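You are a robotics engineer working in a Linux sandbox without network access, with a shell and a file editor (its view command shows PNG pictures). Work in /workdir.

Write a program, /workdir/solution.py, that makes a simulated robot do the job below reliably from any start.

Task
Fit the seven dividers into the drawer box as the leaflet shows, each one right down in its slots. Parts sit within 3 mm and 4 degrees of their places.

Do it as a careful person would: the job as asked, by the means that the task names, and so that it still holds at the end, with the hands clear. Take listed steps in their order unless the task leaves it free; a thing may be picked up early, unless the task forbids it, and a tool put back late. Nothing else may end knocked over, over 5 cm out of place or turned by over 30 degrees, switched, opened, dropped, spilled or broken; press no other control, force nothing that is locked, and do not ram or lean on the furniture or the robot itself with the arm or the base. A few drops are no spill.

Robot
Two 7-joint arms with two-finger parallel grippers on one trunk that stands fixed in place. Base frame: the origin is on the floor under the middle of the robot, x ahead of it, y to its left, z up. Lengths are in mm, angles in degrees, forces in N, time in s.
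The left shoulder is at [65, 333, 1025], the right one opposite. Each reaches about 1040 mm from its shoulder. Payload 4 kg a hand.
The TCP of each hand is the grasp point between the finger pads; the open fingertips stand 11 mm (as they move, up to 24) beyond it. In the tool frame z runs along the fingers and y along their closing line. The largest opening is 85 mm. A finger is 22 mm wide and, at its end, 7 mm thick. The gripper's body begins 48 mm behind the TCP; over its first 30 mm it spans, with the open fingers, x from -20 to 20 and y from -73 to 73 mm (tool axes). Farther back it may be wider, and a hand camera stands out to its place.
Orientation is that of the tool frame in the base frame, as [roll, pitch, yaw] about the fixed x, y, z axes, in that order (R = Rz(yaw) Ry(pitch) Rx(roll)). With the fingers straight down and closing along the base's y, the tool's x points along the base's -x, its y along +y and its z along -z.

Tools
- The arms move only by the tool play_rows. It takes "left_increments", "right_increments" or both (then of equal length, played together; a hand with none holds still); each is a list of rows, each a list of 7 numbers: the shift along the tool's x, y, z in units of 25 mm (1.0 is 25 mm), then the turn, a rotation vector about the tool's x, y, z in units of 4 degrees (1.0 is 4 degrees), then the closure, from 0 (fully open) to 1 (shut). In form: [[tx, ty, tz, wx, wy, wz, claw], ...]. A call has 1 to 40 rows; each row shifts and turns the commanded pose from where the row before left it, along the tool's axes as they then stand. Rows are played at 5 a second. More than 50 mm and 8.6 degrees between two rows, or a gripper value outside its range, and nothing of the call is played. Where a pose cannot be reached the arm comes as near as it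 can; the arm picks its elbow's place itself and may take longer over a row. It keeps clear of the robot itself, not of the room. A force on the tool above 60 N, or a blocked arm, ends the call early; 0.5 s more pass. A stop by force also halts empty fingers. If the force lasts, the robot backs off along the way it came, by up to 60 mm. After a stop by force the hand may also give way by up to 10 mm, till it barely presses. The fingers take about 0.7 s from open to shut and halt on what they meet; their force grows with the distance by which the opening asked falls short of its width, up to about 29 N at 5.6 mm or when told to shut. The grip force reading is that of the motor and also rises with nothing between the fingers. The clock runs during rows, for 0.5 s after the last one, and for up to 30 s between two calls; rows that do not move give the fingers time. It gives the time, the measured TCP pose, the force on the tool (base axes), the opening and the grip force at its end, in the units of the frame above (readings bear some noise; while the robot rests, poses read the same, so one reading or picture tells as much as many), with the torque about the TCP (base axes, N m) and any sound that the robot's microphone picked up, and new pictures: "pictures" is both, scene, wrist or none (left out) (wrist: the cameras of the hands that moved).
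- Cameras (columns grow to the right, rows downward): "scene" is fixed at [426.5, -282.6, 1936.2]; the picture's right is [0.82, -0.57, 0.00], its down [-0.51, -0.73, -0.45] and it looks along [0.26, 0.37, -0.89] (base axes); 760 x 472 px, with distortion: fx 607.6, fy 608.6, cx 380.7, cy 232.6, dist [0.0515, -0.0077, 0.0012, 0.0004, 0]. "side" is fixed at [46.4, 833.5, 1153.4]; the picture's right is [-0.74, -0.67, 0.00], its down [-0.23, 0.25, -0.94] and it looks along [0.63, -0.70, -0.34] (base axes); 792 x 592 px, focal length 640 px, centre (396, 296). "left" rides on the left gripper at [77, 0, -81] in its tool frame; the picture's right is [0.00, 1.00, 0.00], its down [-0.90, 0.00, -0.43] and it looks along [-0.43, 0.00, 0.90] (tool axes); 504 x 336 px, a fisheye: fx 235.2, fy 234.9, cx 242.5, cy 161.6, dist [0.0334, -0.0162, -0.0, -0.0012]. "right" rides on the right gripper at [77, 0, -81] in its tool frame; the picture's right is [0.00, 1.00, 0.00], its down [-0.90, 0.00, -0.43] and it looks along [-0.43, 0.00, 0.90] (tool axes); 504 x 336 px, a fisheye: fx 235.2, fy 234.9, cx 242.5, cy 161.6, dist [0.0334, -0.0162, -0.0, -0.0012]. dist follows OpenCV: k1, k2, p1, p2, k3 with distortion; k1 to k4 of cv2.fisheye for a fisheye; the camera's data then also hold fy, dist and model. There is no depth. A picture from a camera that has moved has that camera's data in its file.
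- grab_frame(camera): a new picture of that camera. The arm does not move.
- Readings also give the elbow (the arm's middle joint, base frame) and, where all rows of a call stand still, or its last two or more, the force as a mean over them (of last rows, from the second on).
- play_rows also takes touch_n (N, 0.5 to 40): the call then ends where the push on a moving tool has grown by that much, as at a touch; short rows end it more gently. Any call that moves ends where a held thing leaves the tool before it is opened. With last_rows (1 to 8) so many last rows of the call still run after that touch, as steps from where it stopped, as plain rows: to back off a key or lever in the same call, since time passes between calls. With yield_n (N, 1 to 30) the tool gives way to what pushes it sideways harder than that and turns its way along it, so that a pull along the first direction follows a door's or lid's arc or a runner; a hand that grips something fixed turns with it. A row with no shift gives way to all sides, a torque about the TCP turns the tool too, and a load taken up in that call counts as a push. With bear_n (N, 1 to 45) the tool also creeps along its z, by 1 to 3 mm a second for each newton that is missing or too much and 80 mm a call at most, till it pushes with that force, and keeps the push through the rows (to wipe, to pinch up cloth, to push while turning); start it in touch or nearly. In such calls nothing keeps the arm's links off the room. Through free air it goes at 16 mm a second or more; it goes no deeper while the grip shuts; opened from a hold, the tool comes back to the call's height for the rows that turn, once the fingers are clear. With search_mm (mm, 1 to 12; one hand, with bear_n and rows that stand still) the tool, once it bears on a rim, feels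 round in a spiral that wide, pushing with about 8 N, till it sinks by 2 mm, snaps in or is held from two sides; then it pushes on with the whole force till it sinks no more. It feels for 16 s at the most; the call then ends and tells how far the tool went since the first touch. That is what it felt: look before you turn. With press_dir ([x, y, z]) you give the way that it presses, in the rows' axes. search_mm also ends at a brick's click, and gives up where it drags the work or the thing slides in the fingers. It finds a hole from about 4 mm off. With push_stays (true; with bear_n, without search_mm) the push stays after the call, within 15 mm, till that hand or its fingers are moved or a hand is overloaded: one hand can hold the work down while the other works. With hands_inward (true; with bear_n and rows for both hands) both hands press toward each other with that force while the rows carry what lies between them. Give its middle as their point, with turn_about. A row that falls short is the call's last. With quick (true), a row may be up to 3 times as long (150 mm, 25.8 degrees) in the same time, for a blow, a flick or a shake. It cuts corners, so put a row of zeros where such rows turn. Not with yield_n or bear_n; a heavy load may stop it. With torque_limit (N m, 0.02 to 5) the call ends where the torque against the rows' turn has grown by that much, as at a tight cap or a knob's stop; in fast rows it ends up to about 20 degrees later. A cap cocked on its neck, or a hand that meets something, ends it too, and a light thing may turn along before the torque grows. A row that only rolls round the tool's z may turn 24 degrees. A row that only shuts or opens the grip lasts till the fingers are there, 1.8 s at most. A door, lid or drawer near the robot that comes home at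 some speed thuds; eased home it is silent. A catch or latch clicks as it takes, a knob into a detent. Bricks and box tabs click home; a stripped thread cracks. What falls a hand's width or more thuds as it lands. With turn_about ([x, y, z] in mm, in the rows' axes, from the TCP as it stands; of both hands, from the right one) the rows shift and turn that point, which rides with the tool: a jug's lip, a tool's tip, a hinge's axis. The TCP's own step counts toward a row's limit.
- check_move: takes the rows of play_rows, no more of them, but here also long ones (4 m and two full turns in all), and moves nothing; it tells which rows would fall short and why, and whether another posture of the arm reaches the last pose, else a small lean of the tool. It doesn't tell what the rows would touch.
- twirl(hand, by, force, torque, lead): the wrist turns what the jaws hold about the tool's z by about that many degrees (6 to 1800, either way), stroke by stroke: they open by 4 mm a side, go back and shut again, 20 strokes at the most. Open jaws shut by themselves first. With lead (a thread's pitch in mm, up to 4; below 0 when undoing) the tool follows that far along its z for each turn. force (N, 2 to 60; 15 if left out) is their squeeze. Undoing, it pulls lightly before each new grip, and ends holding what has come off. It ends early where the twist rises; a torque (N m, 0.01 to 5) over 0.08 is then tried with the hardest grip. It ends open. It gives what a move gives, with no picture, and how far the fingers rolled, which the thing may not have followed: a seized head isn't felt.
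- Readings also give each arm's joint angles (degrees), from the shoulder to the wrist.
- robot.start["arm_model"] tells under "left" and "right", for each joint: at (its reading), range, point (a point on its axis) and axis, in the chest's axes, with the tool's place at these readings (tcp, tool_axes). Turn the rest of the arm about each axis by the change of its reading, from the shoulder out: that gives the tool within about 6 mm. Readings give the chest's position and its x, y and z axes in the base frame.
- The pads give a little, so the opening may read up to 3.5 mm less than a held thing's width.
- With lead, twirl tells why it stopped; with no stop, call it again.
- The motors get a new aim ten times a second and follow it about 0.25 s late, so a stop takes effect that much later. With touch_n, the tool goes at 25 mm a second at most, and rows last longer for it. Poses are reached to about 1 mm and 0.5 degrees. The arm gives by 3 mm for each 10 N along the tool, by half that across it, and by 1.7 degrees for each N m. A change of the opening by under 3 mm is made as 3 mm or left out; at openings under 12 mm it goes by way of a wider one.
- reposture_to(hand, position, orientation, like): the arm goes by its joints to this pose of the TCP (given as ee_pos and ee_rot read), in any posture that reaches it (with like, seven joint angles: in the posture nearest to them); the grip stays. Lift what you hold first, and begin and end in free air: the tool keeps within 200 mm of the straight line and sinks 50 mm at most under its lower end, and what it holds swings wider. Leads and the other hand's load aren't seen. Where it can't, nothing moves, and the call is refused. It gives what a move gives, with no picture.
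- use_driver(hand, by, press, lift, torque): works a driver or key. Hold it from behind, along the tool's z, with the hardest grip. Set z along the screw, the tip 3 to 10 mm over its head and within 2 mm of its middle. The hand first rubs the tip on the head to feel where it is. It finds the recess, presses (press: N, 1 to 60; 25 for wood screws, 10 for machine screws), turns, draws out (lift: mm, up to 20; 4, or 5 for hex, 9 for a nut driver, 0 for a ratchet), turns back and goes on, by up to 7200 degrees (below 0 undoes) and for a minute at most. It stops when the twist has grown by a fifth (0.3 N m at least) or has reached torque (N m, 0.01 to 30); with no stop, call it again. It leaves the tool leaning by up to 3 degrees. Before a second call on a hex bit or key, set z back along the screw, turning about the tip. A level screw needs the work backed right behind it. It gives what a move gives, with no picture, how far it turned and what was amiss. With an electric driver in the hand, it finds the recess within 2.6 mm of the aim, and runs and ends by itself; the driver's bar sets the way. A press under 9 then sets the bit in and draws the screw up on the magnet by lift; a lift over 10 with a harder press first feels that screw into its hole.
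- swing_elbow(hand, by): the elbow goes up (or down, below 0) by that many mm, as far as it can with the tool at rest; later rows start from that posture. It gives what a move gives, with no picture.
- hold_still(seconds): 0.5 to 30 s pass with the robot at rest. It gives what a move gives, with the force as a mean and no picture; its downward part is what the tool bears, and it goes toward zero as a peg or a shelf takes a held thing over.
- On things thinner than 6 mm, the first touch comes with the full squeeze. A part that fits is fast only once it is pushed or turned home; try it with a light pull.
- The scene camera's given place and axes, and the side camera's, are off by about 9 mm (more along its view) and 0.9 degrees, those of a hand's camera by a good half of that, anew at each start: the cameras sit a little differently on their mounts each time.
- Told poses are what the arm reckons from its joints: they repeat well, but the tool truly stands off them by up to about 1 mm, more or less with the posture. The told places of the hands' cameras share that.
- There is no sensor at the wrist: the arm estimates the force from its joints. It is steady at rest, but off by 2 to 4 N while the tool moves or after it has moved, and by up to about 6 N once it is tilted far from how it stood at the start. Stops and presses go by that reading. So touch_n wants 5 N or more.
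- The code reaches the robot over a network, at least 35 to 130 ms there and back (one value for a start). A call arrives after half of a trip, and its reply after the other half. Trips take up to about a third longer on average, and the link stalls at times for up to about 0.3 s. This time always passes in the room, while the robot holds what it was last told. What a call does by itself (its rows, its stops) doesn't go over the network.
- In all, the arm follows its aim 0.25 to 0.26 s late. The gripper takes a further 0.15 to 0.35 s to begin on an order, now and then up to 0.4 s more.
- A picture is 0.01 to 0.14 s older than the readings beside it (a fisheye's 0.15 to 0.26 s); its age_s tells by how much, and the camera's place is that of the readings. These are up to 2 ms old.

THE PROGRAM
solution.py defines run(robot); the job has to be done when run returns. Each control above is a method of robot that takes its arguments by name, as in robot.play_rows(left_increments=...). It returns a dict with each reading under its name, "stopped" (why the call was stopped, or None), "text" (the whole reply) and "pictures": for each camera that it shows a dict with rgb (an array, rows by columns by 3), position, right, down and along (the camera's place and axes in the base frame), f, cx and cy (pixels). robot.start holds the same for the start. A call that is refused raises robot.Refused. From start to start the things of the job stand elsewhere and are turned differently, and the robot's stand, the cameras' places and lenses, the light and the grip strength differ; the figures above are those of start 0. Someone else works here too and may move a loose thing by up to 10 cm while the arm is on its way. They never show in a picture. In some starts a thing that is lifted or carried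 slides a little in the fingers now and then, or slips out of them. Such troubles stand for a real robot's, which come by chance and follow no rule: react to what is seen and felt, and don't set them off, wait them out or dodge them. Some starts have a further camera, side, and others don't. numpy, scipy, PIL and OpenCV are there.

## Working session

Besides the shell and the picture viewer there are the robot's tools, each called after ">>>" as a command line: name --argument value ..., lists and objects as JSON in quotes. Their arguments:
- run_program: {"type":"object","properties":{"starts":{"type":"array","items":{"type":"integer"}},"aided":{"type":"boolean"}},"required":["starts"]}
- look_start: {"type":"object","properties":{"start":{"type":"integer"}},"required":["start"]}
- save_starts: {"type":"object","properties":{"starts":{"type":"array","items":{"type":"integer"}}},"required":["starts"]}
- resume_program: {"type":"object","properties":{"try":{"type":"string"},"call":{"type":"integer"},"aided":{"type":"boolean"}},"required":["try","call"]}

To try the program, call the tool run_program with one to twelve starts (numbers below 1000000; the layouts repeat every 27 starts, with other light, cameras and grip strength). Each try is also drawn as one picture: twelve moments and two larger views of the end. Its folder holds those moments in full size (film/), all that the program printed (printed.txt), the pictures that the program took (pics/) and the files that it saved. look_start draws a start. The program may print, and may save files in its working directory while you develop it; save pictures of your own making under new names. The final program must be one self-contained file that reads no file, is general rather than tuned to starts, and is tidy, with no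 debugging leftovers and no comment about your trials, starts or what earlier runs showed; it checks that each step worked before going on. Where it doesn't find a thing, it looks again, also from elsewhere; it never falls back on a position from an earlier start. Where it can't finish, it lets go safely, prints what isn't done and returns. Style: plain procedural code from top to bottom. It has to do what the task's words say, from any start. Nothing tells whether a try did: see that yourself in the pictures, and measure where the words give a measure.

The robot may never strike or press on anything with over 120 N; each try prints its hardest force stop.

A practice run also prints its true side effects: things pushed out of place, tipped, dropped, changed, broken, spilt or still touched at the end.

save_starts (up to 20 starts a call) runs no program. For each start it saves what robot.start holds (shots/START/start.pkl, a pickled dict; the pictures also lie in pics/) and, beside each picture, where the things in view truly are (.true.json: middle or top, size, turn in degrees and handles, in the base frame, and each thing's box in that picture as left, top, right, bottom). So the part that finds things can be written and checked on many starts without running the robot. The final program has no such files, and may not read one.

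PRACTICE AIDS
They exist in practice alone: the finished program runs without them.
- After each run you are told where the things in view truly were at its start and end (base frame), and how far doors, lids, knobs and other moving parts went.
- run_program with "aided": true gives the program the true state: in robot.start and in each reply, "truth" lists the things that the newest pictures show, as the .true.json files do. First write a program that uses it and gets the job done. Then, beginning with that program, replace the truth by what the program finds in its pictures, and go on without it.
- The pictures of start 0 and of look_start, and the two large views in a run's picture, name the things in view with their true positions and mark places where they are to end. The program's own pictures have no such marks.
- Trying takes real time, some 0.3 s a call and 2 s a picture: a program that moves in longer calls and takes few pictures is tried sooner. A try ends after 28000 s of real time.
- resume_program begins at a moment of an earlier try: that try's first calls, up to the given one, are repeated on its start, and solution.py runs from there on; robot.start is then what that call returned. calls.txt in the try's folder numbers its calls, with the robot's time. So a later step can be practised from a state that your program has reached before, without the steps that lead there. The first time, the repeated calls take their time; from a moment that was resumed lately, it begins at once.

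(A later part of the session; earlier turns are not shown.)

```bash
cd /workdir && sed -n 480,940p main.py
```

```text
                T = seen_from(shot, thing)
                q = apply(T, points)
                at = pixels(shot["picture"], q)
                miss, J = np.sum(normal * (at - uv), 1), np.zeros((len(q), len(x)))
                pull = np.stack([np.sum(normal * (pixels(shot["picture"], q + 0.01 * e) - at), 1) for e in np.eye(3)], 1)
                for k, (node, _) in enumerate(free):
                    kept = node["T"]
                    for j in np.nonzero(spread[6 * k:6 * k + 6] > 1e-3)[0]:
                        node["T"] = priors[k] @ twist(x[6 * k:6 * k + 6] + 0.01 * np.eye(6)[j])
                        change = seen_from(shot, thing) - T
                        if np.abs(change).max() < 1e-9:
                            break
                        J[:, 6 * k + j] = np.sum(pull * apply(change, points), 1) * 1e4
                    node["T"] = kept
                weight = clear / (1 + (miss / (0.3 * reach)) ** 2) / (0.6 * reach) ** 2
                H, g = H + J.T @ (J * weight[:, None]), g - J.T @ (weight * miss)
                misses.append((thing, (clear > 0) & (np.abs(miss) < 0.9)))
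            x += np.linalg.solve(H, g)
            for k, (node, _) in enumerate(free):
                node["T"] = priors[k] @ twist(x[6 * k:6 * k + 6])
    for target in targets:
        good = np.concatenate([[]] + [m for thing, m in misses if thing is target])
        target["agree"] = good.sum() / max(len(good), 12)
    return sum(m.sum() for _, m in misses) > SURE * sum(len(m) for _, m in misses)


# ---------------------------------------------------------------- finding things on the table

CELL = 4.0
MATERIALS = ("wood", "light", "dark", "green", "comb")
MAP_X, MAP_Y = np.arange(400, 1120, CELL), np.arange(-400, 850, CELL)


def ramp(value, low, high):
    return np.clip((value - low) / (high - low), 0, 1)


def tones(shot):
    """Per pixel: brightness, red over green and green over blue, relative to the table top."""
    if "tones" not in shot:
        log = np.log(cv2.GaussianBlur(shot["picture"]["rgb"].astype(np.float32), (0, 0), 0.7) + 4)
        image = np.stack([log[..., 1], log[..., 0] - log[..., 1], log[..., 1] - log[..., 2]], -1)
        grey = image[(np.abs(image[..., 1]) < 0.2) & (np.abs(image[..., 2]) < 0.18) & (image[..., 0] > 4.4)]
        shot["tones"] = image - (np.median(grey, 0) if len(grey) > 500 else [5, 0, 0])
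    return shot["tones"]


def from_above(shot, image, z, hidden_by):
    """The image laid onto the level z of the map; NaN where that is out of sight."""
    x, y = np.meshgrid(MAP_X, MAP_Y, indexing="ij")
    q = apply(inv(where(shot["eye"], shot)), np.c_[x.ravel(), y.ravel(), np.full(x.size, z)])
    uv = pixels(shot["picture"], q)
    values = sample(image, uv)
    hidden = cast(unit(q), scenery(shot, hidden_by))[0] < norm(q, axis=1) + 1
    values[hidden | ~in_picture(shot["picture"], uv)] = np.nan
    return values.reshape(x.shape + (-1,))


def colours(shot):
    """How surely each pixel looks like each of the MATERIALS."""
    bright, red, yellow = np.moveaxis(tones(shot), -1, 0)
    wood = ramp(red + yellow, 0.14, 0.3) * ramp(red - yellow, 0.25, 0.12)
    dark = ramp(red - yellow, -0.12, -0.03) * ramp(bright, -0.1, -0.35)
    green = ramp(red, -0.05, -0.15) * ramp(bright, -0.3, -0.55)
    comb = ramp(bright, -0.35, -0.65) * ramp(red + yellow, 0.45, 0.3)
    return np.stack([wood, wood * (1 - dark), wood * dark, green, comb], -1)


def colour_maps(shots, z, hidden_by):
    """The same for each cell of the map at the level z, from all pictures."""
    layers = np.array([from_above(shot, colours(shot), z, hidden_by) for shot in shots])
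    mean = np.nansum(layers, 0) / np.maximum(np.isfinite(layers).sum(0), 1)
    mean[..., 0] = (mean[..., 0] + np.nan_to_num(np.fmin.reduce(layers[..., 0], 0))) / 2
    mean = cv2.GaussianBlur(mean.astype(np.float32), (0, 0), 0.7)
    return dict(zip(MATERIALS, np.moveaxis(mean, -1, 0)))


def line(a, b, step=12):
    return np.linspace(a, b, int(norm(np.subtract(b, a)) / step) + 2)


def ring(x0, x1, half):
    corners = [(x0, -half), (x1, -half), (x1, half), (x0, half), (x0, -half)]
    return np.vstack([line(a, b, 20) for a, b in zip(corners, corners[1:])])


def search(shots, probes, hidden_by=(), near=None):
    """Best pose on the table for probes (points, height, colour, weight), and its score."""
    maps = {z: colour_maps(shots, TABLE + z, list(hidden_by)) for z in {p[1] for p in probes}}
    padded = {(z, colour): np.pad(maps[z][colour], 60) for _, z, colour, _ in probes}
    allowed = True if near is None else np.hypot(MAP_X[:, None] - near[0], MAP_Y - near[1]) < near[2]
    best, pose = -np.inf, None
    for yaw in range(-180, 180, 3):
        score, turn = np.zeros((len(MAP_X), len(MAP_Y)), np.float32), frame(rz=yaw)[:2, :2]
        for points, z, colour, weight in probes:
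            total = np.zeros_like(score)
            for i, j in np.rint(points @ turn.T / CELL).astype(int) + 60:
                total += padded[z, colour][i:i + len(MAP_X), j:j + len(MAP_Y)]
            score += total * (weight / len(points))
        score = np.where(allowed, score, -np.inf)
        if score.max() > best:
            i, j = np.unravel_index(score.argmax(), score.shape)
            best, pose = score.max(), frame((MAP_X[i], MAP_Y[j], TABLE), rz=yaw)
    return pose, best / sum(max(p[3], 0) for p in probes)


def box_probes():
    return [(ring(-156, 156, 116), RIM, "wood", 1), (ring(-172, 172, 132), RIM, "wood", -1),
            (line((171, -130), (171, 130)), 80, "green", 0.6)]


def holder_probes(holder):
    probes, top = [], 12 + HEIGHT
    for part in carried_by(holder):
        h, y = part["length"] / 2, part["slot"]
        spine = line((4 - h, y), (h - 4, y))
        ends = np.array([(s * (h + d), y) for s in (-1, 1) for d in (8, 16)])
        probes += [(spine, top - 2, part["wood"], 1), (spine, top - 25, "wood", 1), (ends, top - 2, "wood", -0.7),
                   (np.vstack([spine + (0, 16), spine - (0, 16)]), top - 2, "wood", -1)]
    half = holder["shape"]["limits"][0, 1, 1]
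    return probes + [(ring(-25, 25, half - 8), 26, "comb", 1)]


def check_direction(part, shots):
    """Turn the model end for end if the notches show where they would then be."""
    contrast = []
    for sign in (1, -1):
        steps = [0.0]
        for shot in shots:
            T, scene = seen_from(shot, part), scenery(shot)
            face = np.sign(inv(T)[1, 3]) * THICK / 2
            heights = (12, 17, 21) if part["up"] else (-3, -6, -12, -18)
            q = [apply(T, [(sign * x + dx, face, z) for x in part["notches"] for z in heights]) for dx in (-8, 0, 8)]
            uv = [pixels(shot["picture"], p) for p in q]
            shown = in_picture(shot["picture"], uv[1])
            for p in q:
                shown &= cast(unit(p), scene)[0] > norm(p, axis=1) - 1
            a, b, c = (sample(tones(shot), u[shown]) * [1, 2, 2] for u in uv)
            steps += list(np.minimum(norm(b - a, axis=1), norm(b - c, axis=1)))
        contrast.append(np.mean(steps))
    if contrast[1] > 3 * contrast[0] + 0.1 > 0.1:
        part["T"] = part["T"] @ frame(rz=180)
    return contrast


def fit_box(shots):
    box = S["box"]
    sweep(shots, [box], box, {0: (15, 1), 1: (15, 1), 5: (5, 0.4)})
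    return fit(shots, [box], [(box, (5, 5, 0.3, 0.03, 0.03, 2))], (3, 2, 1.5))


def find_box(shots):
    """Fit the box where it is thought to be, or else search the whole table for it."""
    if S["box"]["T"] is not None and fit_box(shots):
        return True
    S["box"]["T"] = search(shots, box_probes())[0]
    return fit_box(shots)


def fit_holder(holder, shots):
    things = [holder] + carried_by(holder)
    sweep(shots, things, holder, {0: (15, 1), 1: (12, 0.75), 5: (5, 0.4)})
    for part in things[1:]:
        sweep(shots, [part], part, {0: (45, 1)}, reach=60)
    return fit(shots, things, [(holder, (1, 2, 0.2, 0, 0, 1))] + [(p, (3, 0.3, 0, 1, 0, 0.3)) for p in things[1:]], (3, 2, 1.5))


def overview(shift=0):
    """Three pictures from high up that cover the part of the table within reach."""
    y = S["shoulder"]["left"][1]
    return [look_from(hand_pose((x + shift, y + dy, TABLE + 280), 0, 35)) for x, dy in ((690, -100), (690, 170), (640, -380))]


def calibrate(first):
    """Learn how the camera sits on the hand, from pictures of the box from several sides."""
    box, eye, shots = S["box"], S["eye"]["left"], [first]
    free = [(box, (10, 10, 2, 0.1, 0.1, 2)), (eye, (5, 5, 5, 0.6, 0.6, 0.6))]
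    for dx, dy, yaw, tilt in ((40, 0, 0, 35), (-60, 30, 90, 20), (-30, 0, 0, 5), (-60, -30, -90, 20)):
        shots.append(look_from(within_reach(hand_pose(box["T"][:3, 3] + (dx, dy, 180), yaw, tilt))))
        fit(shots, [box], free, (12, 8, 5, 3))
    return fit(shots, [box], free, (3, 2, 1.5))


def survey():
    """Find the box, the holders with their dividers, and the free room on the table."""
    box, holders = S["box"], [h for h in S["holders"] if carried_by(h)]
    for shift in (0, -60, 40):
        shots = overview(shift)
        for holder in holders:
            holder["T"] = None
        if not S.get("calibrated"):
            S["eye"]["left"]["T"], box["T"] = MOUNT, search(shots, box_probes())[0]
            fit(shots, [box], [(box, (15, 15, 0.3, 0.03, 0.03, 3))], (10, 8, 5, 3))
            S["calibrated"] = calibrate(shots[0])
        if not S["calibrated"] or not find_box(shots):
            continue
        found = True
        for holder in sorted(holders, key=lambda h: -sum(p["length"] for p in carried_by(h))):
            known = [box] + [p for p in S["parts"] if where(p) is not None]
            holder["T"] = search(shots, holder_probes(holder), known)[0]
            close = [look_from(pose) for pose in holder_views(holder)]
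            found &= fit_holder(holder, close) and all(part["agree"] > SURE for part in carried_by(holder))
            for part in carried_by(holder):
                check_direction(part, close[1:])
        if found:
            map_table(shots)
            return True
    return False


def within_reach(pose):
    while slack(pose) < 30 and norm(S["shoulder"]["left"][:2] - pose[:2, 3]) > 300:
        pose[:2, 3] += 10 * unit(S["shoulder"]["left"][:2] - pose[:2, 3])
    return pose


def holder_views(holder):
    """One view along the dividers and one of their faces."""
    along = (heading(holder["T"]) + 90) % 180 - 90
    across = along + np.copysign(90, holder["T"][1, 3] - S["shoulder"]["left"][1])
    place = holder["T"][:3, 3]
    return [within_reach(hand_pose(place + (0, 0, 170), along, 33)),
            within_reach(hand_pose(apply(frame(place, rz=across), (-125, 0, 135)), np.clip(across, -80, 80), 40))]


def map_table(shots):
    """Keep, for each cell, the distance to the table's edge and to whatever else stands on it."""
    known, plain, busy = [S["box"]] + S["holders"] + S["parts"], False, False
    for shot in shots:
        image = tones(shot)
        ink = cv2.morphologyEx(image[..., 0].astype(np.float32), cv2.MORPH_BLACKHAT, np.ones((5, 5), np.uint8))
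        odd = (np.hypot(image[..., 1], image[..., 2]) > 0.22) | (image[..., 0] < -1.0) | (ink > 0.25)
        cells = from_above(shot, odd[..., None].astype(float), TABLE, known)[..., 0]
        sure = ~ndimage.binary_dilation(np.isnan(cells), iterations=3)
        plain, busy = plain | (cells < 0.1), busy | (sure & (cells > 0.5))
    labels, _ = ndimage.label(ndimage.binary_opening(plain, iterations=3))
    sizes = np.bincount(labels.ravel())
    cells = np.argwhere((labels > 0) & (sizes[labels] > 0.15 * sizes[1:].max()))
    top = cv2.fillConvexPoly(np.zeros(plain.shape, np.uint8), cv2.convexHull(cells[:, ::-1].astype(np.int32)), 1)
    S["edge"] = CELL * ndimage.distance_transform_edt(top)
    busy = ndimage.binary_opening(busy & (S["edge"] > 20), np.ones((2, 2)))
    S["clutter"] = CELL * ndimage.distance_transform_edt(~busy) - 32


# ---------------------------------------------------------------- bringing the box within reach

def grasps(part):
    """Ways to take the divider by its faces from above: (pose in its frame, how awkward it is)."""
    ways = []
    for side in (1, -1):
        for tilt in range(0, 46, 5):
            spot = (part["spot"] - side * 11 * np.sin(np.radians(tilt)), 0, HEIGHT / 2 - 5 + tilt / 8)
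            ways.append((hand_pose(spot, 90 - 90 * side, tilt), abs(tilt - 25) / 10 + max(tilt - 30, 0) ** 2 / 40))
    return ways


def strain(room):
    return np.where(room < 12, 1000 + 12 - room, np.maximum(45 - room, 0) ** 2 / 100)


def grasp_costs(part, boxes):
    """Cost of each grasp for each pose of the box; over 1000 where the arm cannot do it."""
    costs, lift = [], frame((0, 0, CARRY - TABLE - 55))
    for grasp, awkward in grasps(part):
        seat = part["seat"] @ grasp
        cost = awkward + strain(np.minimum(slack(boxes @ seat), slack(boxes @ (lift @ seat))))
        if in_holder(part):
            cost = cost + strain(min(slack(where(part) @ grasp), slack(lift @ where(part) @ grasp))) / 2
        costs.append(cost)
    return np.array(costs)


def look_up(field, points):
    i = np.clip(np.rint((points[..., 0] - MAP_X[0]) / CELL).astype(int), 0, len(MAP_X) - 1)
    j = np.clip(np.rint((points[..., 1] - MAP_Y[0]) / CELL).astype(int), 0, len(MAP_Y) - 1)
    return field[i, j]


def free_room():
    """For each cell, the distance to the nearest thing other than the box."""
    taken = np.zeros(S["clutter"].shape, bool)
    for thing in S["holders"] + [p for p in S["parts"] if p["on"] is not S["box"] and not isinstance(p["on"], str)]:
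        if where(thing) is not None:
            points = apply(where(thing), thing["shape"]["points"])
            cells = np.rint((points[:, 1::-1] - [MAP_Y[0], MAP_X[0]]) / CELL).astype(np.int32)
            taken |= cv2.fillConvexPoly(np.zeros(taken.shape, np.uint8), cv2.convexHull(cells), 1) > 0
    signed = ndimage.distance_transform_edt(~taken) - ndimage.distance_transform_edt(taken)
    return np.minimum(S["clutter"], CELL * signed)


def plan_box(parts):
    """Poses that slide the box, clear of other things, to where these dividers can all be fitted."""
    steps = np.arange(-200, 101, 10), np.arange(-120, 121, 10), np.arange(0, 360, 5)
    dx, dy, turn = (g.ravel() for g in np.meshgrid(*steps, indexing="ij"))
    boxes = np.tile(np.eye(4), (len(dx), 1, 1))
    boxes[:, :3, :3] = Rotation.from_euler("z", (heading(S["box"]["T"]) + turn)[:, None], degrees=True).as_matrix()
    boxes[:, :3, 3] = S["box"]["T"][:3, 3] + np.c_[dx, dy, 0 * dx]
    room, clearance = free_room(), np.inf
    for point in np.vstack([ring(-162, 162, 122), line((180, -135), (180, 135)), [(162, 135), (162, -135), (206, 0)]]):
        clearance = np.minimum(clearance, look_up(room, boxes[:, :2, :2] @ point + boxes[:, :2, 3]))
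    support = look_up(S["edge"], boxes[:, :2, 3])
    toll = 1 + np.maximum(30 - clearance, 0) ** 2 / 30 + np.maximum(120 - support, 0) ** 2 / 100
    toll += 300 * (clearance < 4) + 1e4 * (support < 75)
    index = np.arange(len(dx)).reshape([len(s) for s in steps])
    links = []
    for way in np.ndindex(3, 3, 3):
        way = np.array(way) - 1
        if tuple(way) > (0, 0, 0):
            a, b = index.ravel(), np.roll(index, -way, (0, 1, 2)).ravel()
            inside = (np.abs(dx[a] - dx[b]) < 11) & (np.abs(dy[a] - dy[b]) < 11)
            links.append((a[inside], b[inside], (norm(way * [10, 10, 14]) * (toll[a] + toll[b]) / 2)[inside]))
    a, b, length = (np.concatenate(column) for column in zip(*links))
    start = np.nonzero((dx == 0) & (dy == 0) & (turn == 0))[0][0]
    graph = sparse.csr_matrix((length, (a, b)), (len(dx), len(dx)))
    effort, before = dijkstra(graph, directed=False, indices=start, return_predecessors=True)
    cost = effort / 60 + 2 * (effort > 0) + np.maximum(35 - clearance, 0) / 5 + np.maximum(150 - support, 0) / 4
    for part in parts:
        cost += grasp_costs(part, boxes).min(0)
    path = [cost.argmin()]
    while path[-1] != start:
        path.append(before[path[-1]])
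    path = np.array(path[::-1])
    track = np.c_[dx[path], dy[path], np.unwrap(turn[path], period=360)].astype(float)
    track[1:-1] = (track[:-2] + track[1:-1] + track[2:]) / 3
    return [frame((x, y, 0)) @ S["box"]["T"] @ frame(rz=t) for x, y, t in track]


def wall_grasps():
    """Ways to pinch a wall of the box between its slots: (pose in the box's frame, thickness)."""
    spots = [(x, y, RIM, 0, 12) for x in (-45, 15, 72, -115) for y in (116, -116)]
    spots += [(-156, y, RIM, 90, 12) for y in (-7, 70, -78)] + [(171, y, 88, 90, 18) for y in (45, -45)]
    return [(frame((x, y, z), rz=along + flip) @ hand_pose((-11 * np.sin(np.radians(tilt)), 0, tilt / 5 - 12), 0, tilt), thick)
            for x, y, z, along, thick in spots for flip in (0, 180) for tilt in (10, 20, 30)]


def drag_box(path):
    """Pinch a wall and slide the box along the path, as far as this hold reaches and the box follows."""
    box, room, choices = S["box"], free_room(), []
    for grasp, thick in wall_grasps():
        poses = np.array(path) @ grasp
        fine = np.minimum(slack(poses), look_up(room, poses[:, :2, 3]) - 15)
        fine[0] = min(fine[0], slack(raised(poses[0], CARRY - poses[0, 2, 3])), look_up(room, poses[0, :2, 3]) - 30)
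        count = np.argmin(np.r_[fine > 12, False])
        if count > 1:
            choices.append((count + min(fine[:count].min(), 40) / 20 - norm(grasp[:2, 3]) / 30, count, grasp, thick))
    if not choices:
        return False
    _, count, grasp, thick = max(choices, key=lambda c: c[0])
    S["closure"]["left"] = 1 - (thick + 20) / 85
    before = box["T"]
    if not fit_box([look_from(raised(before @ grasp, 75))]) or box_gap(before) > 6:
        return False
    held, done = move(box["T"] @ grasp, step=8, touch_n=12) and abs(grip(0) - thick) < 4, 1
    # Taking some of the box's weight lets it turn with less twist on the fingers.
    held = held and move(raised(S["aim"]["left"], 4), step=4, rest=0)
    while held and done < count:
        leg = path[done:min(done + 3, count)]
        poses = [raised(a @ twist(s * untwist(inv(a) @ b)) @ grasp, 4) for a, b in zip(path[done - 1:], leg) for s in (1 / 3, 2 / 3, 1)]
        held = play(poses, touch_n=25) and abs(opening() - thick) < 2.5
        box["T"], done = flat(tool_pose() @ inv(grasp), box["T"][2, 3]), done + len(leg)
    move(flat(box["T"], box["T"][2, 3]) @ grasp if done > 1 else tool_pose(), step=4, rest=0)
    grip(thick + 20)
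    move(raised(S["aim"]["left"], 50), step=15, rest=0)
    return find_box([look_from(box_view())])


def flat(T, z):
    return frame((T[0, 3], T[1, 3], z), rz=heading(T))


def box_gap(pose):
    """How far the box's corners are from where this pose has them."""
    corners = [(x, y, 0) for x in (-162, 180) for y in (-130, 130)]
    return norm(apply(S["box"]["T"], corners) - apply(pose, corners), axis=1).max()


def box_view(dx=0, dy=0):
    return within_reach(hand_pose(S["box"]["T"][:3, 3] + (dx - 10, dy, 175), 0, 25))


def bring_box(parts):
    """Slide and turn the box where the arm would otherwise be stretched too far."""
    for tries in range(8):
        now = sum(grasp_costs(part, S["box"]["T"]).min() for part in parts)
        if now < 1.5 * len(parts):
            break
        path = plan_box(parts)
        gain = now - sum(grasp_costs(part, path[-1]).min() for part in parts)
        if gain < 4 + 6 * tries + 25 * (len(parts) < len(LEAFLET)):
            break
        if not drag_box(path):
            return False
    return True


# ---------------------------------------------------------------- fitting a divider

def squared(T):
    """A pose in the hand as the flat pads leave it: midway between them and parallel to them."""
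    axis = T[:3, np.abs(T[1, :3]).argmax()]
    T = twist(np.r_[0, 0, 0, np.degrees(np.cross(axis * np.sign(axis[1]), (0, 1, 0)))]) @ T
    T[1, 3] = 0
    return T


def holding(part):
    width = THICK if abs(part["T"][1, 1]) > 0.7 else HEIGHT
    return -3 < opening(part["on"]) - width < 2.5


def take(part, pose, hand):
    """Shut the fingers on the divider, which is at this pose."""
    grip(0, hand)
    held = dict(T=squared(inv(tool_pose(hand)) @ pose), on=hand)
    if holding(held):
        part.update(held)
    return holding(held)


def droop(part):
    """How far the held divider seems to hang below where it was gripped, by the hand's own camera."""
    kept, shot = part["T"], take_shot()
    sweep([shot], [part], part, {2: (32, 1)}, doubt=0)
    fit([shot], [part], [(part, (1, 0.3, 3, 0, 0, 0.2))], (2, 1.5))
    shift, part["T"] = (inv(kept) @ part["T"])[2, 3], kept
    return -shift


def pick(part):
    """Take the divider out of its holder; if it slides in the fingers, set it down in its slot and grip again."""
    holder, costs = part["on"], grasp_costs(part, S["box"]["T"])
    if costs.min() > 500:
        return False
    grasp = grasps(part)[costs.argmin()][0]
    S["closure"]["left"] = 1 - 26 / 85
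    for _ in range(2):
        before = where(part)
        if not fit_holder(holder, [look_from(raised(before @ grasp, 65))]):
            return False
        if norm(where(part)[:3, 3] - before[:3, 3]) < 4:
            break
    stand = flat(where(part), where(part)[2, 3])
    for tries in range(3 if part["agree"] > 0.45 else 0):
        if not move(stand @ grasp, step=8, touch_n=10) or not take(part, stand, "left"):
            break
        gripped = droop(part)
        move(raised(stand @ grasp, CARRY - (stand @ grasp)[2, 3]), step=15, picture=True)
        if not holding(part):
            break
        if tries == 2 or droop(part) - gripped < 12:
            return True
        move(stand @ grasp, step=8, touch_n=8)
        play([tool_pose()], rest=0)
        grip(14)
    lose(part)
    grip(26)
    return False


def put_back(part):
    """Stand the held divider in its holder again."""
```

```bash
cd /workdir && sed -n 940,1353p main.py
```

```text
    """Stand the held divider in its holder again."""
    holder, slot = part["holder"], frame((0, part["slot"], 12 + HEIGHT / 2))
    travel(raised(S["aim"]["left"], max(CARRY - S["aim"]["left"][2, 3], 0)))
    park_right()
    goal = flat(holder["T"] @ slot, TABLE + 12 + HEIGHT / 2) @ inv(part["T"])
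    fit_holder(holder, [look_from(raised(goal, CARRY - goal[2, 3]))])
    move(flat(holder["T"] @ slot, TABLE + 9 + HEIGHT / 2) @ inv(part["T"]), step=8, touch_n=8)
    release(part, holder, slot)


def seat_error(part):
    """The divider's pose relative to its seat."""
    return untwist(inv(S["box"]["T"] @ part["seat"]) @ where(part))


def hand_over_seat(part, height, aside=(0, 0)):
    return S["box"]["T"] @ part["seat"] @ frame((*aside, height)) @ inv(part["T"])


def watch(place):
    """Aim the right hand's camera at the face of a divider with this pose."""
    choices = []
    for yaw in range(30, 91, 5):
        pose = hand_pose(place[:3, 3], yaw, 66) @ frame((-10, 0, -200))
        askew = abs((yaw - heading(place)) % 180 - 90)
        choices.append((strain(slack(pose, "right")) + max(askew, 30) + abs(yaw - 60) / 5, pose))
    S["closure"]["right"], S["right in use"] = 0.0, True
    travel(min(choices, key=lambda c: c[0])[1], "right")


def two_views():
    """Pictures from above and from the side, with the box fitted to both; None if the box is not where it was."""
    above, side = take_shot("left"), take_shot("right")
    side["hands"] = above["hands"]
    if not fit_box([above]):
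        return None
    fit([side], [S["box"]], [(S["eye"]["right"], (5, 5, 5, 0.6, 0.6, 0.6))], (12, 8, 5, 3, 2))
    return [above, side]


def sight(part):
    """Measure the box and how the divider sits in the fingers."""
    shots = two_views()
    if not shots:
        return False
    kept = part["T"]
    free = [(S["box"], (1, 1, 0.3, 0.03, 0.03, 0.3)), (S["eye"]["right"], (2, 2, 2, 0.3, 0.3, 0.3)), (part, (2, 0.3, 2, 0.2, 1, 0.2))]
    for along, down, lean in ((12, 14, 6), (22, 34, 15)):
        sweep(shots, [part], part, {0: (along, 1), 2: (down, 1), 4: (lean, 130 / part["length"])}, reach=60)
        sweep(shots, [part], part, {0: (4, 0.75), 2: (4, 0.75), 4: (3, 100 / part["length"])})
        fit(shots, [S["box"], part], free, (2, 1.5, 1.5))
        if part["agree"] > SURE:
            return True
        part["T"] = kept
    return False


def lower_corners(part):
    return [(s * part["length"] / 2, 0, -HEIGHT / 2) for s in (-1, 1)]


def heights(part):
    """How high the divider's two ends are over the floor of the box."""
    return apply(inv(S["box"]["T"]) @ where(part), lower_corners(part))[:, 2] - FLOOR


def settle(goal, part):
    """Nudge the hand till the divider's ends are over their aim; the joints stick a little."""
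    ends = apply(part["T"], lower_corners(part))
    for _ in range(6):
        if norm((apply(tool_pose(), ends) - apply(goal, ends))[:, :2], axis=1).max() < 0.7:
            return
        play([S["aim"]["left"] @ twist(0.7 * untwist(inv(tool_pose()) @ goal))])


def insert(part):
    """Lower the held divider into its slots, right down to the floor."""
    depth, high = RIM - FLOOR, CARRY - TABLE - RIM + 5
    if not travel(hand_over_seat(part, high)):
        return False
    watch(S["box"]["T"] @ part["seat"] @ frame((0, 0, 55)))
    for aside in ((0, 0), (0, 0), (1.3, 0), (-1.3, 0), (0, 1.3), (0, -1.3)):
        if not holding(part):
            return False
        if sight(part):
            if slack(hand_over_seat(part, 0)) < 5 or not move(hand_over_seat(part, depth + 20, aside), step=10, rest=0, touch_n=10):
                return False
            move(hand_over_seat(part, depth + 3, aside), step=5, touch_n=10)
            settle(hand_over_seat(part, depth + 3, aside), part)
            if move(raised(S["aim"]["left"], -15), step=4, touch_n=9) and sight(part) and heights(part).max() < depth - 6:
                move(raised(S["aim"]["left"], -heights(part).mean() - 4), step=5, touch_n=12)
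                if heights(part).max() < 15 or not holding(part):
                    return True
            move(raised(tool_pose(), depth + 25 - heights(part).min()), step=8)
        else:
            move(raised(tool_pose(), 15), step=8)
    return False


def release(part, carrier, place):
    part["on"], part["T"] = carrier, place
    play([tool_pose()], rest=0)
    grip(20)
    move(raised(S["aim"]["left"], CARRY - S["aim"]["left"][2, 3]), step=12)


def seated(part):
    """Look whether the divider is right down in its slots; press it down where it is not."""
    grasp = inv(where(part)) @ raised(S["aim"]["left"], where(part)[2, 3] + HEIGHT / 2 - S["aim"]["left"][2, 3])
    for _ in range(3):
        shots, part["T"] = two_views(), part["seat"]
        if not shots:
            return False
        sweep(shots, [part], part, {2: (34, 0.75), 4: (8, 100 / part["length"])}, reach=60)
        fit(shots, [part], [(part, (0.3, 0.5, 2, 0.5, 1, 0.3))], (2, 1.5, 1.5))
        if part["agree"] < SURE or heights(part).max() < 2.5:
            break
        if move(where(part) @ grasp, step=8, touch_n=10) and abs(grip(0) - THICK) < 2.5:
            move(S["box"]["T"] @ part["seat"] @ frame((0, 0, -7)) @ grasp, step=4, touch_n=25)
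        release(part, S["box"], part["T"])
    return part["agree"] > SURE and heights(part).max() < 2.5


def inspect():
    """The dividers that are not seen in their places, in two pictures from above."""
    shots = [look_from(box_view(dx, dy)) for dx, dy in ((30, 60), (-30, -60))]
    find_box(shots)
    parts = carried_by(S["box"])
    if parts:
        fit(shots, parts, [(p, (0.5, 0.5, 2, 0.5, 0.2, 0.3)) for p in parts], (3, 2, 1.5))
    return [p for p in S["parts"] if p["on"] is not S["box"] or p["agree"] < SURE or heights(p).mean() > 3]


# ---------------------------------------------------------------- finding a divider that has fallen

def clues(shot, part):
    """Per pixel: the depth of the known things, what speaks for the divider's face, and the edges that nothing known explains."""
    picture = shot["picture"]
    v, u = np.indices(picture["rgb"].shape[:2])
    uv, angle = np.c_[u.ravel(), v.ravel()], np.linspace(0, 1.3, 200)
    spread = (pixels(picture, np.c_[np.sin(angle), 0 * angle, np.cos(angle)])[:, 0] - picture["cx"]) / picture["f"]
    out = (uv - [picture["cx"], picture["cy"]]) / [picture["f"], picture["fy"]]
    angle = np.interp(norm(out, axis=1), spread, angle)
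    depth, known = cast(np.c_[unit(out) * np.sin(angle)[:, None], np.cos(angle)], scenery(shot))
    depth = np.where(in_picture(picture, uv), np.minimum(depth, 1000), 0).reshape(u.shape)
    known = np.nan_to_num(known).reshape(u.shape + (3,))
    creases = np.ptp([ndimage.maximum_filter(known, (5, 5, 1)), ndimage.minimum_filter(known, (5, 5, 1))], axis=0).max(2) > 0.05
    creases |= ndimage.maximum_filter(depth, 5) - ndimage.minimum_filter(depth, 5) > 25
    image = cv2.GaussianBlur(stress_hue(np.log(shot["light"] + 0.02) / 1.6), (0, 0), 1.0)
    dx, dy = (cv2.Sobel(image, -1, *d) for d in ((1, 0), (0, 1)))
    edges = cv2.Canny((100 * dx).astype(np.int16), (100 * dy).astype(np.int16), 30, 60, L2gradient=True) > 0
    slant = np.sum((dx + 1j * dy) ** 2, 2)
    own = np.abs(known[:, :, None] - WOODS[part["wood"]]).max(3).min(2) < 0.01
    wood, like = colours(shot)[..., 0], colours(shot)[..., MATERIALS.index(part["wood"])]
    if part["wood"] == "light":
        like = np.where(known[..., 0] - known[..., 2] > 0.35, ramp(tones(shot)[..., 2], 0.36, 0.52), like)
    face = like * ~own - 0.4 * (1 - like) - 0.6 * (1 - wood) - 3 * (edges & creases)
    return depth, face, edges * ~creases * slant / (np.abs(slant) + 0.1)


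def plate_scores(poses, part, shots, maps, blur):
    """How well a plate of the divider's size, at each of these poses, explains the clues."""
    h, w = part["length"] / 2, HEIGHT / 2
    s, t = (np.arange(8) - 3.5) / 4, np.array([-0.5, 0.5])
    points = np.array([(x * h, 0, z * w) for z in (-1, 1, -0.4, 0.4) for x in s] + [(x * h, 0, z * w) for x in (-1, 1) for z in t])
    total = np.zeros(len(poses))
    for shot, (depth, face, edges) in zip(shots, maps):
        face = ndimage.gaussian_filter(face, max(blur, 2))
        edges = ndimage.gaussian_filter(edges, blur) * 2.5 * blur
        edges /= np.maximum(np.abs(edges), 1)
        for i in range(0, len(poses), 10000):
            T = inv(where(shot["eye"], shot)) @ poses[i:i + 10000]
            facing = np.sum(T[:, :3, 1] * unit(T[:, :3, 3]), 1)
            q = points @ T[:, :3, :3].transpose(0, 2, 1) + (T[:, :3, 3] - 3 * np.sign(facing)[:, None] * T[:, :3, 1])[:, None]
            uv = pixels(shot["picture"], q.reshape(-1, 3)).reshape(len(T), -1, 2)
            u, v = np.moveaxis(np.clip(uv + 0.5, 0, np.array(depth.shape[::-1]) - 1).astype(int), -1, 0)
            shown, z = norm(q, axis=2) < depth[v, u] + blur + 1, uv[..., 0] + 1j * uv[..., 1]
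            along = np.gradient(z[:, :16].reshape(-1, 2, 8), axis=2).reshape(-1, 16)
            across = np.repeat(z[:, 33::2] - z[:, 32::2], 2, axis=1)
            way, rim = np.c_[along, across], np.r_[0:16, 32:36]
            match = -np.real(edges[v[:, rim], u[:, rim]] * np.conj(way) ** 2) / (np.abs(way) + 1e-9) - 0.3 * np.abs(way)
            width = np.abs(np.imag((z[:, 8:16] - z[:, :8]) * np.conj(along[:, :8]))) + 6 * np.abs(along[:, :8])
            total[i:i + 10000] += np.sum(match * shown[:, rim], 1) + np.sum((face[v, u] * shown)[:, 16:32] * np.tile(width, 2), 1) / 40
    return total


def poses_of(values):
    poses = np.tile(np.eye(4), (len(values), 1, 1))
    poses[:, :3, :3], poses[:, :3, 3] = Rotation.from_euler("xyz", values[:, 3:], degrees=True).as_matrix(), values[:, :3]
    return poses


def hunt(part, shots, likely):
    """Search all ways the divider may lie near the likely pose: many random tries, of which the best climb on."""
    rng, maps, n = np.random.default_rng(0), [clues(shot, part) for shot in shots], 150000
    wide = np.where(rng.random((n, 2)) < 0.3, 8, 1) * rng.normal(size=(n, 2))
    values = np.c_[likely[:2, 3] + rng.normal(size=(n, 2)) * 55, TABLE + rng.uniform(0, 90, n),
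                   rng.uniform(-90, 90, n), wide * [4, 6] + [0, heading(likely)]]
    lever = np.array([1, 1, 1, 2.5, 115 / part["length"], 115 / part["length"]])
    for blur, keep, rounds in ((7, 3000, 12), (4, 800, 20), (2.5, 200, 30), (1.3, 30, 40), (1.3, 5, 0)):
        scores = plate_scores(poses_of(values), part, shots, maps, blur)
        order = np.argsort(-scores)[:3000]
        for k in range(min(keep, 30)):
            alike = np.abs((values[order] - values[order[min(k, len(order) - 1)]]) / lever).max(1) < 8
            order = order[~alike | (np.arange(len(order)) <= k)]
        values, scores = values[order[:keep]], scores[order[:keep]]
        for _ in range(rounds):
            tried = values + 1.5 * blur * lever * rng.normal(size=values.shape) * (rng.random(values.shape) < 0.4)
            new = plate_scores(poses_of(tried), part, shots, maps, blur)
            values[new > scores], scores = tried[new > scores], np.maximum(new, scores)
    found = []
    for pose, flip in product([*poses_of(values), S["box"]["T"] @ part["seat"]], ((0, 0, 0), (180, 0, 0), (0, 180, 0), (0, 0, 180))):
        part["T"] = pose @ frame((0, 0, 0), *flip)
        if norm(untwist(inv(likely) @ part["T"])[3:]) < 145:
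            sweep(shots, [part], part, {0: (12, 1.5), 1: (8, 1), 2: (3, 1), 3: (18, 3)}, doubt=0)
            fit(shots, [part], [(part, (3, 2, 2, 4, 2, 2))], (3, 2, 1.5))
            found.append((part["agree"] ** 4 * plate_scores(part["T"][None], part, shots, maps, 1.3)[0], part["agree"], part["T"]))
    score, part["agree"], part["T"] = max(found, key=lambda f: f[0])
    return score > 40 and part["agree"] > 0.7


def locate(part):
    """Look for the lost divider from all round: where it was last seen, on its way there, and farther out."""
    last, home = part["last seen"], part["holder"]["T"][:3, 3]
    places = [last[:3, 3], (last[:3, 3] + home) / 2, home] + [last[:3, 3] + d for d in ((-90, 0, 0), (90, 0, 0), (0, 130, 0), (0, -130, 0))]
    S["closure"]["left"] = 0.0
    for place in places:
        for _ in range(2):
            views = [hand_pose(apply(frame((*place[:2], TABLE), rz=yaw), (-back, 0, 175)), yaw, tilt)
                     for yaw, back, tilt in ((-75, 115, 35), (0, 115, 35), (0, 10, 10), (75, 115, 35))]
            part["T"], shots = None, [look_from(within_reach(view)) for view in views]
            fit(shots, [S["box"]] + S["holders"], [(t, (2, 2, 0.1, 0, 0, 1)) for t in [S["box"]] + S["holders"]])
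            sure = hunt(part, shots, frame((*(place - last[:3, 3])[:2], 0)) @ last)
            if sure and norm(part["T"][:2, 3] - place[:2]) < 40:
                return True
            place = part["T"][:3, 3]
    part["T"] = None
    return False


# ---------------------------------------------------------------- getting a fallen divider back into the left hand

def holds(part):
    """All ways to take the divider by its faces or its edges: (pose in its frame, width, how awkward it is)."""
    h, ways = part["length"] / 2, []
    for s, yaw, tilt in product((1, -1), (0, 180), range(-45, 46, 15)):
        for side, out, half, width in ((frame(rx=90 - 90 * s), HEIGHT / 2, h, THICK), (frame(ry=90 * s), h, HEIGHT / 2, THICK),
                                       (frame(rx=90 * s), THICK / 2, h, HEIGHT)):
            depths = ((28, 0), (17, 2)) if width == THICK else ((12, 1), (4.7, 3 + abs(tilt) / 10))
            for x, (depth, weak) in product(np.linspace(12 - half, half - 12, int(half / 9) + 1), depths):
                tip = (x, 0, out - depth + 11 * abs(np.sin(np.radians(tilt))))
                pose = side @ hand_pose(tip, yaw, tilt) @ frame((0, 0, -fingertips(width)))
                notched = any(abs(apply(side, tip)[0] - n) < 12 for n in part["notches"])
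                ways.append((pose, width, weak + notched + abs(tilt) / 30 + abs(apply(side, tip)[0]) / 40))
    return ways


def gap(points, things):
    """Distance from the points to the nearest of the things, given as (shape, pose); below 0 inside."""
    least = np.inf
    for form, T in things:
        q = apply(inv(T), points)[:, None]
        least = min(least, np.maximum(form["limits"][..., 0] - q, q - form["limits"][..., 1]).max(2).min(initial=np.inf))
    return least


def tight(room, wanted):
    return max(wanted - room, 0) ** 2 / wanted + 100 * (room < wanted / 2 - 3)


def left_grasps(part):
    """The grasps with which the left hand can fit the divider, as holds."""
    ways = [(grasp, THICK, cost) for (grasp, _), cost in zip(grasps(part), grasp_costs(part, S["box"]["T"]))]
    return sorted(ways, key=lambda way: way[2])


def pick_up(part):
    """Take the fallen divider with the hand and hold that fit best, and lift it clear. True if that hold will do to fit it."""
    table = shape([((0, 2000), (-2000, 2000), (0, TABLE), BLIND)], 1000)
    things = [(table, np.eye(4))] + [(t["shape"], where(t)) for t in [S["box"]] + S["holders"] + S["parts"] if t is not part and where(t) is not None]
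    body, ready, choices = apply(part["T"], part["shape"]["points"]), left_grasps(part), []
    lift = TABLE + 100 - body[:, 2].min()
    fingers = {w: np.vstack([hand_shape(w)["points"], hand_shape(w + 14)["points"]]) for w in (THICK, HEIGHT)}
    for hand, ways, extra in (("left", ready, 0), ("right", holds(part), 6), ("left", holds(part), 9)):
        for hold, width, awkward in ways:
            pose = part["T"] @ hold
            room = min(slack(pose, hand), slack(raised(pose, lift), hand))
            if pose[2, 2] < -0.45 and room > 12:
                points = apply(pose, fingers[width])
                points = points[points[:, 2] < TABLE + 130]
                cost = extra + awkward + strain(room) / 3 + tight(gap(points, things), 4) + 10 * (look_up(S["clutter"], points).min() < -20)
                if hand == "right":
                    cost += 5 * (hands_gap(hold, width, ready[0][0]) < 8)
                choices.append((cost, hand, pose, width, extra == 0))
    cost, hand, pose, width, final = min(choices, key=lambda c: c[0], default=(np.inf,) * 5)
    if cost > 100:
        return False
    if hand == "right":
        travel(ready_pose("left"))
        S["right in use"] = True
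    S["closure"][hand] = 1 - (width + 14) / 85
    ways = [np.array([x, y, 1]) for x, y in product((0, -0.7, 0.7), repeat=2)]
    way = max(ways, key=lambda d: sum(min(gap(body + s * d, things), 0) for s in (8, 16, 24, 32)) - 2 * norm(d))
    if travel(pose @ frame((0, 0, -45)), hand):
        move(pose, hand, step=5, touch_n=9)
        if norm(tool_pose(hand)[:3, 3] - pose[:3, 3]) < 4 and take(part, part["T"], hand):
            move(frame(32 * way) @ S["aim"][hand], hand, step=6, rest=0, touch_n=15)
            move(raised(S["aim"][hand], max(lift - 32, 0)), hand, step=15, rest=0)
            travel(ready_pose(hand), hand)
            return final
    grip(width + 14, hand)
    move(S["aim"][hand] @ frame((0, 0, -45)), hand, step=10)
    return False


def hands_gap(hold, width, other):
    """The room between a hand with this hold and one that takes the divider by its faces with the other."""
    a, b = hand_shape(width + 14), hand_shape(24)
    return min(gap(apply(hold, a["points"]), [(b, other)]), gap(apply(other, b["points"]), [(a, hold)]))


def meeting(poses):
    """A place for the divider between the two arms, given the poses of both hands in its frame."""
    half = np.arccos(np.clip(poses["left"][:3, 2] @ poses["right"][:3, 2], -1, 1)) / 2
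    wanted = [np.cos(half) * np.array([0.5, 0, -0.866]) - np.sin(half) * np.array([0, SIDE[hand], 0]) for hand in SIDE]
    place = np.eye(4)
    place[:3, :3] = Rotation.align_vectors(wanted + [(0.866, 0, 0.5)] * 2, [poses[hand][:3, k] for k in (2, 0) for hand in SIDE], (1, 1, 0.1, 0.1))[0].as_matrix()
    place[:3, 3] = (630, 0, TABLE + 320) - place[:3, :3] @ (poses["left"][:3, 3] + poses["right"][:3, 3]) / 2
    return place


def hand_over(part):
    """Pass the divider to the other hand. True if the left one now has it the right way."""
    giver, held, ready, choices = part["on"], inv(part["T"]), left_grasps(part), []
    taker, width = OTHER[giver], opening(giver)
    for ways, extra in ((holds(part), 20), (ready if taker == "left" else [], 0)):
        for hold, across, awkward in ways:
            if across == THICK and hold[:3, 2] @ held[:3, 2] < 0.55:
                place = meeting({giver: held, taker: hold})
                cost = extra + awkward + tight(hands_gap(held, width, hold), 18) - (place @ hold)[:3, 0] @ (0.866, 0, 0.5)
                if taker == "right":
                    cost += tight(hands_gap(hold, THICK, ready[0][0]), 18) / 2 + 10 * (hold[:3, 2] @ ready[0][0][:3, 2] > 0.5)
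                choices.append((cost, hold, place, extra == 0))
    _, hold, place, final = min(choices, key=lambda c: c[0])
    back, S["right in use"] = frame((0, 0, -70)), True
    apart = {hand: frame((0, 170 * SIDE[hand], 0)) @ place @ pose @ back for hand, pose in ((taker, hold), (giver, held))}
    grip(30, taker)
    if all(reposture(pose, hand) for hand, pose in apart.items()) and move(place @ held, giver) and holding(part):
        if move(where(part) @ hold @ back, taker, rest=0) and move(where(part) @ hold, taker, step=8, touch_n=12):
            take(part, where(part), taker)
        empty = OTHER[part["on"]]
        grip(opening(empty) + 16, empty)
        move(S["aim"][empty] @ back, empty, step=12, rest=0)
        for hand in (empty, part["on"]):
            move(apart[hand], hand)
    return final and part["on"] == "left"


def retrieve(part):
    """Find the fallen divider and get it into the left hand, unless it has fallen into its place."""
    if not locate(part):
        return False
    if norm(apply(inv(S["box"]["T"] @ part["seat"]) @ part["T"], lower_corners(part)) - lower_corners(part), axis=1).max() < 3:
        part["on"], part["T"] = S["box"], part["seat"]
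        return True
    right_way = pick_up(part)
    for _ in range(4):
        if not right_way and part["on"] and holding(part):
            right_way = hand_over(part)
    if part["on"] and not holding(part) or not part["on"]:
        lose(part)
    for hand in ("right", "left"):
        if tool_pose(hand)[2, 3] < TABLE + 250:
            travel(ready_pose(hand), hand)
        elif hand == "left" or S["right in use"]:
            reposture(ready_pose(hand), hand)
    park_right()
    return right_way and part["on"] == "left"


# ---------------------------------------------------------------- the job

def run(robot):
    set_up(robot)
    park_right()
    travel(ready_pose("left"))
    reposture(ready_pose("left"), "left")
    waiting, known, setbacks = list(S["parts"]), False, 0
    while waiting and setbacks < 12:
        part = waiting[0]
        park_right()
        if not known and not survey():
            break
        if in_holder(part):
            known = bring_box(waiting) and (pick(part) or not in_holder(part))
        else:
            known = True
            retrieve(part)
        if part["on"] == "left" and insert(part):
            release(part, S["box"], part["seat"])
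            known = seated(part)
        elif part["on"] == "left" and holding(part):
            put_back(part)
            known = False
        elif part["on"] in ("left", "right"):
            lose(part)
        if part["on"] is S["box"]:
            waiting.remove(part)
        else:
            setbacks += 1
    park_right()
    missing = inspect() if S.get("calibrated") else waiting
    travel(ready_pose("left"))
    print("Not done: " + ", ".join(p["name"] for p in missing) if missing else "All seven dividers are down in their slots.")
```

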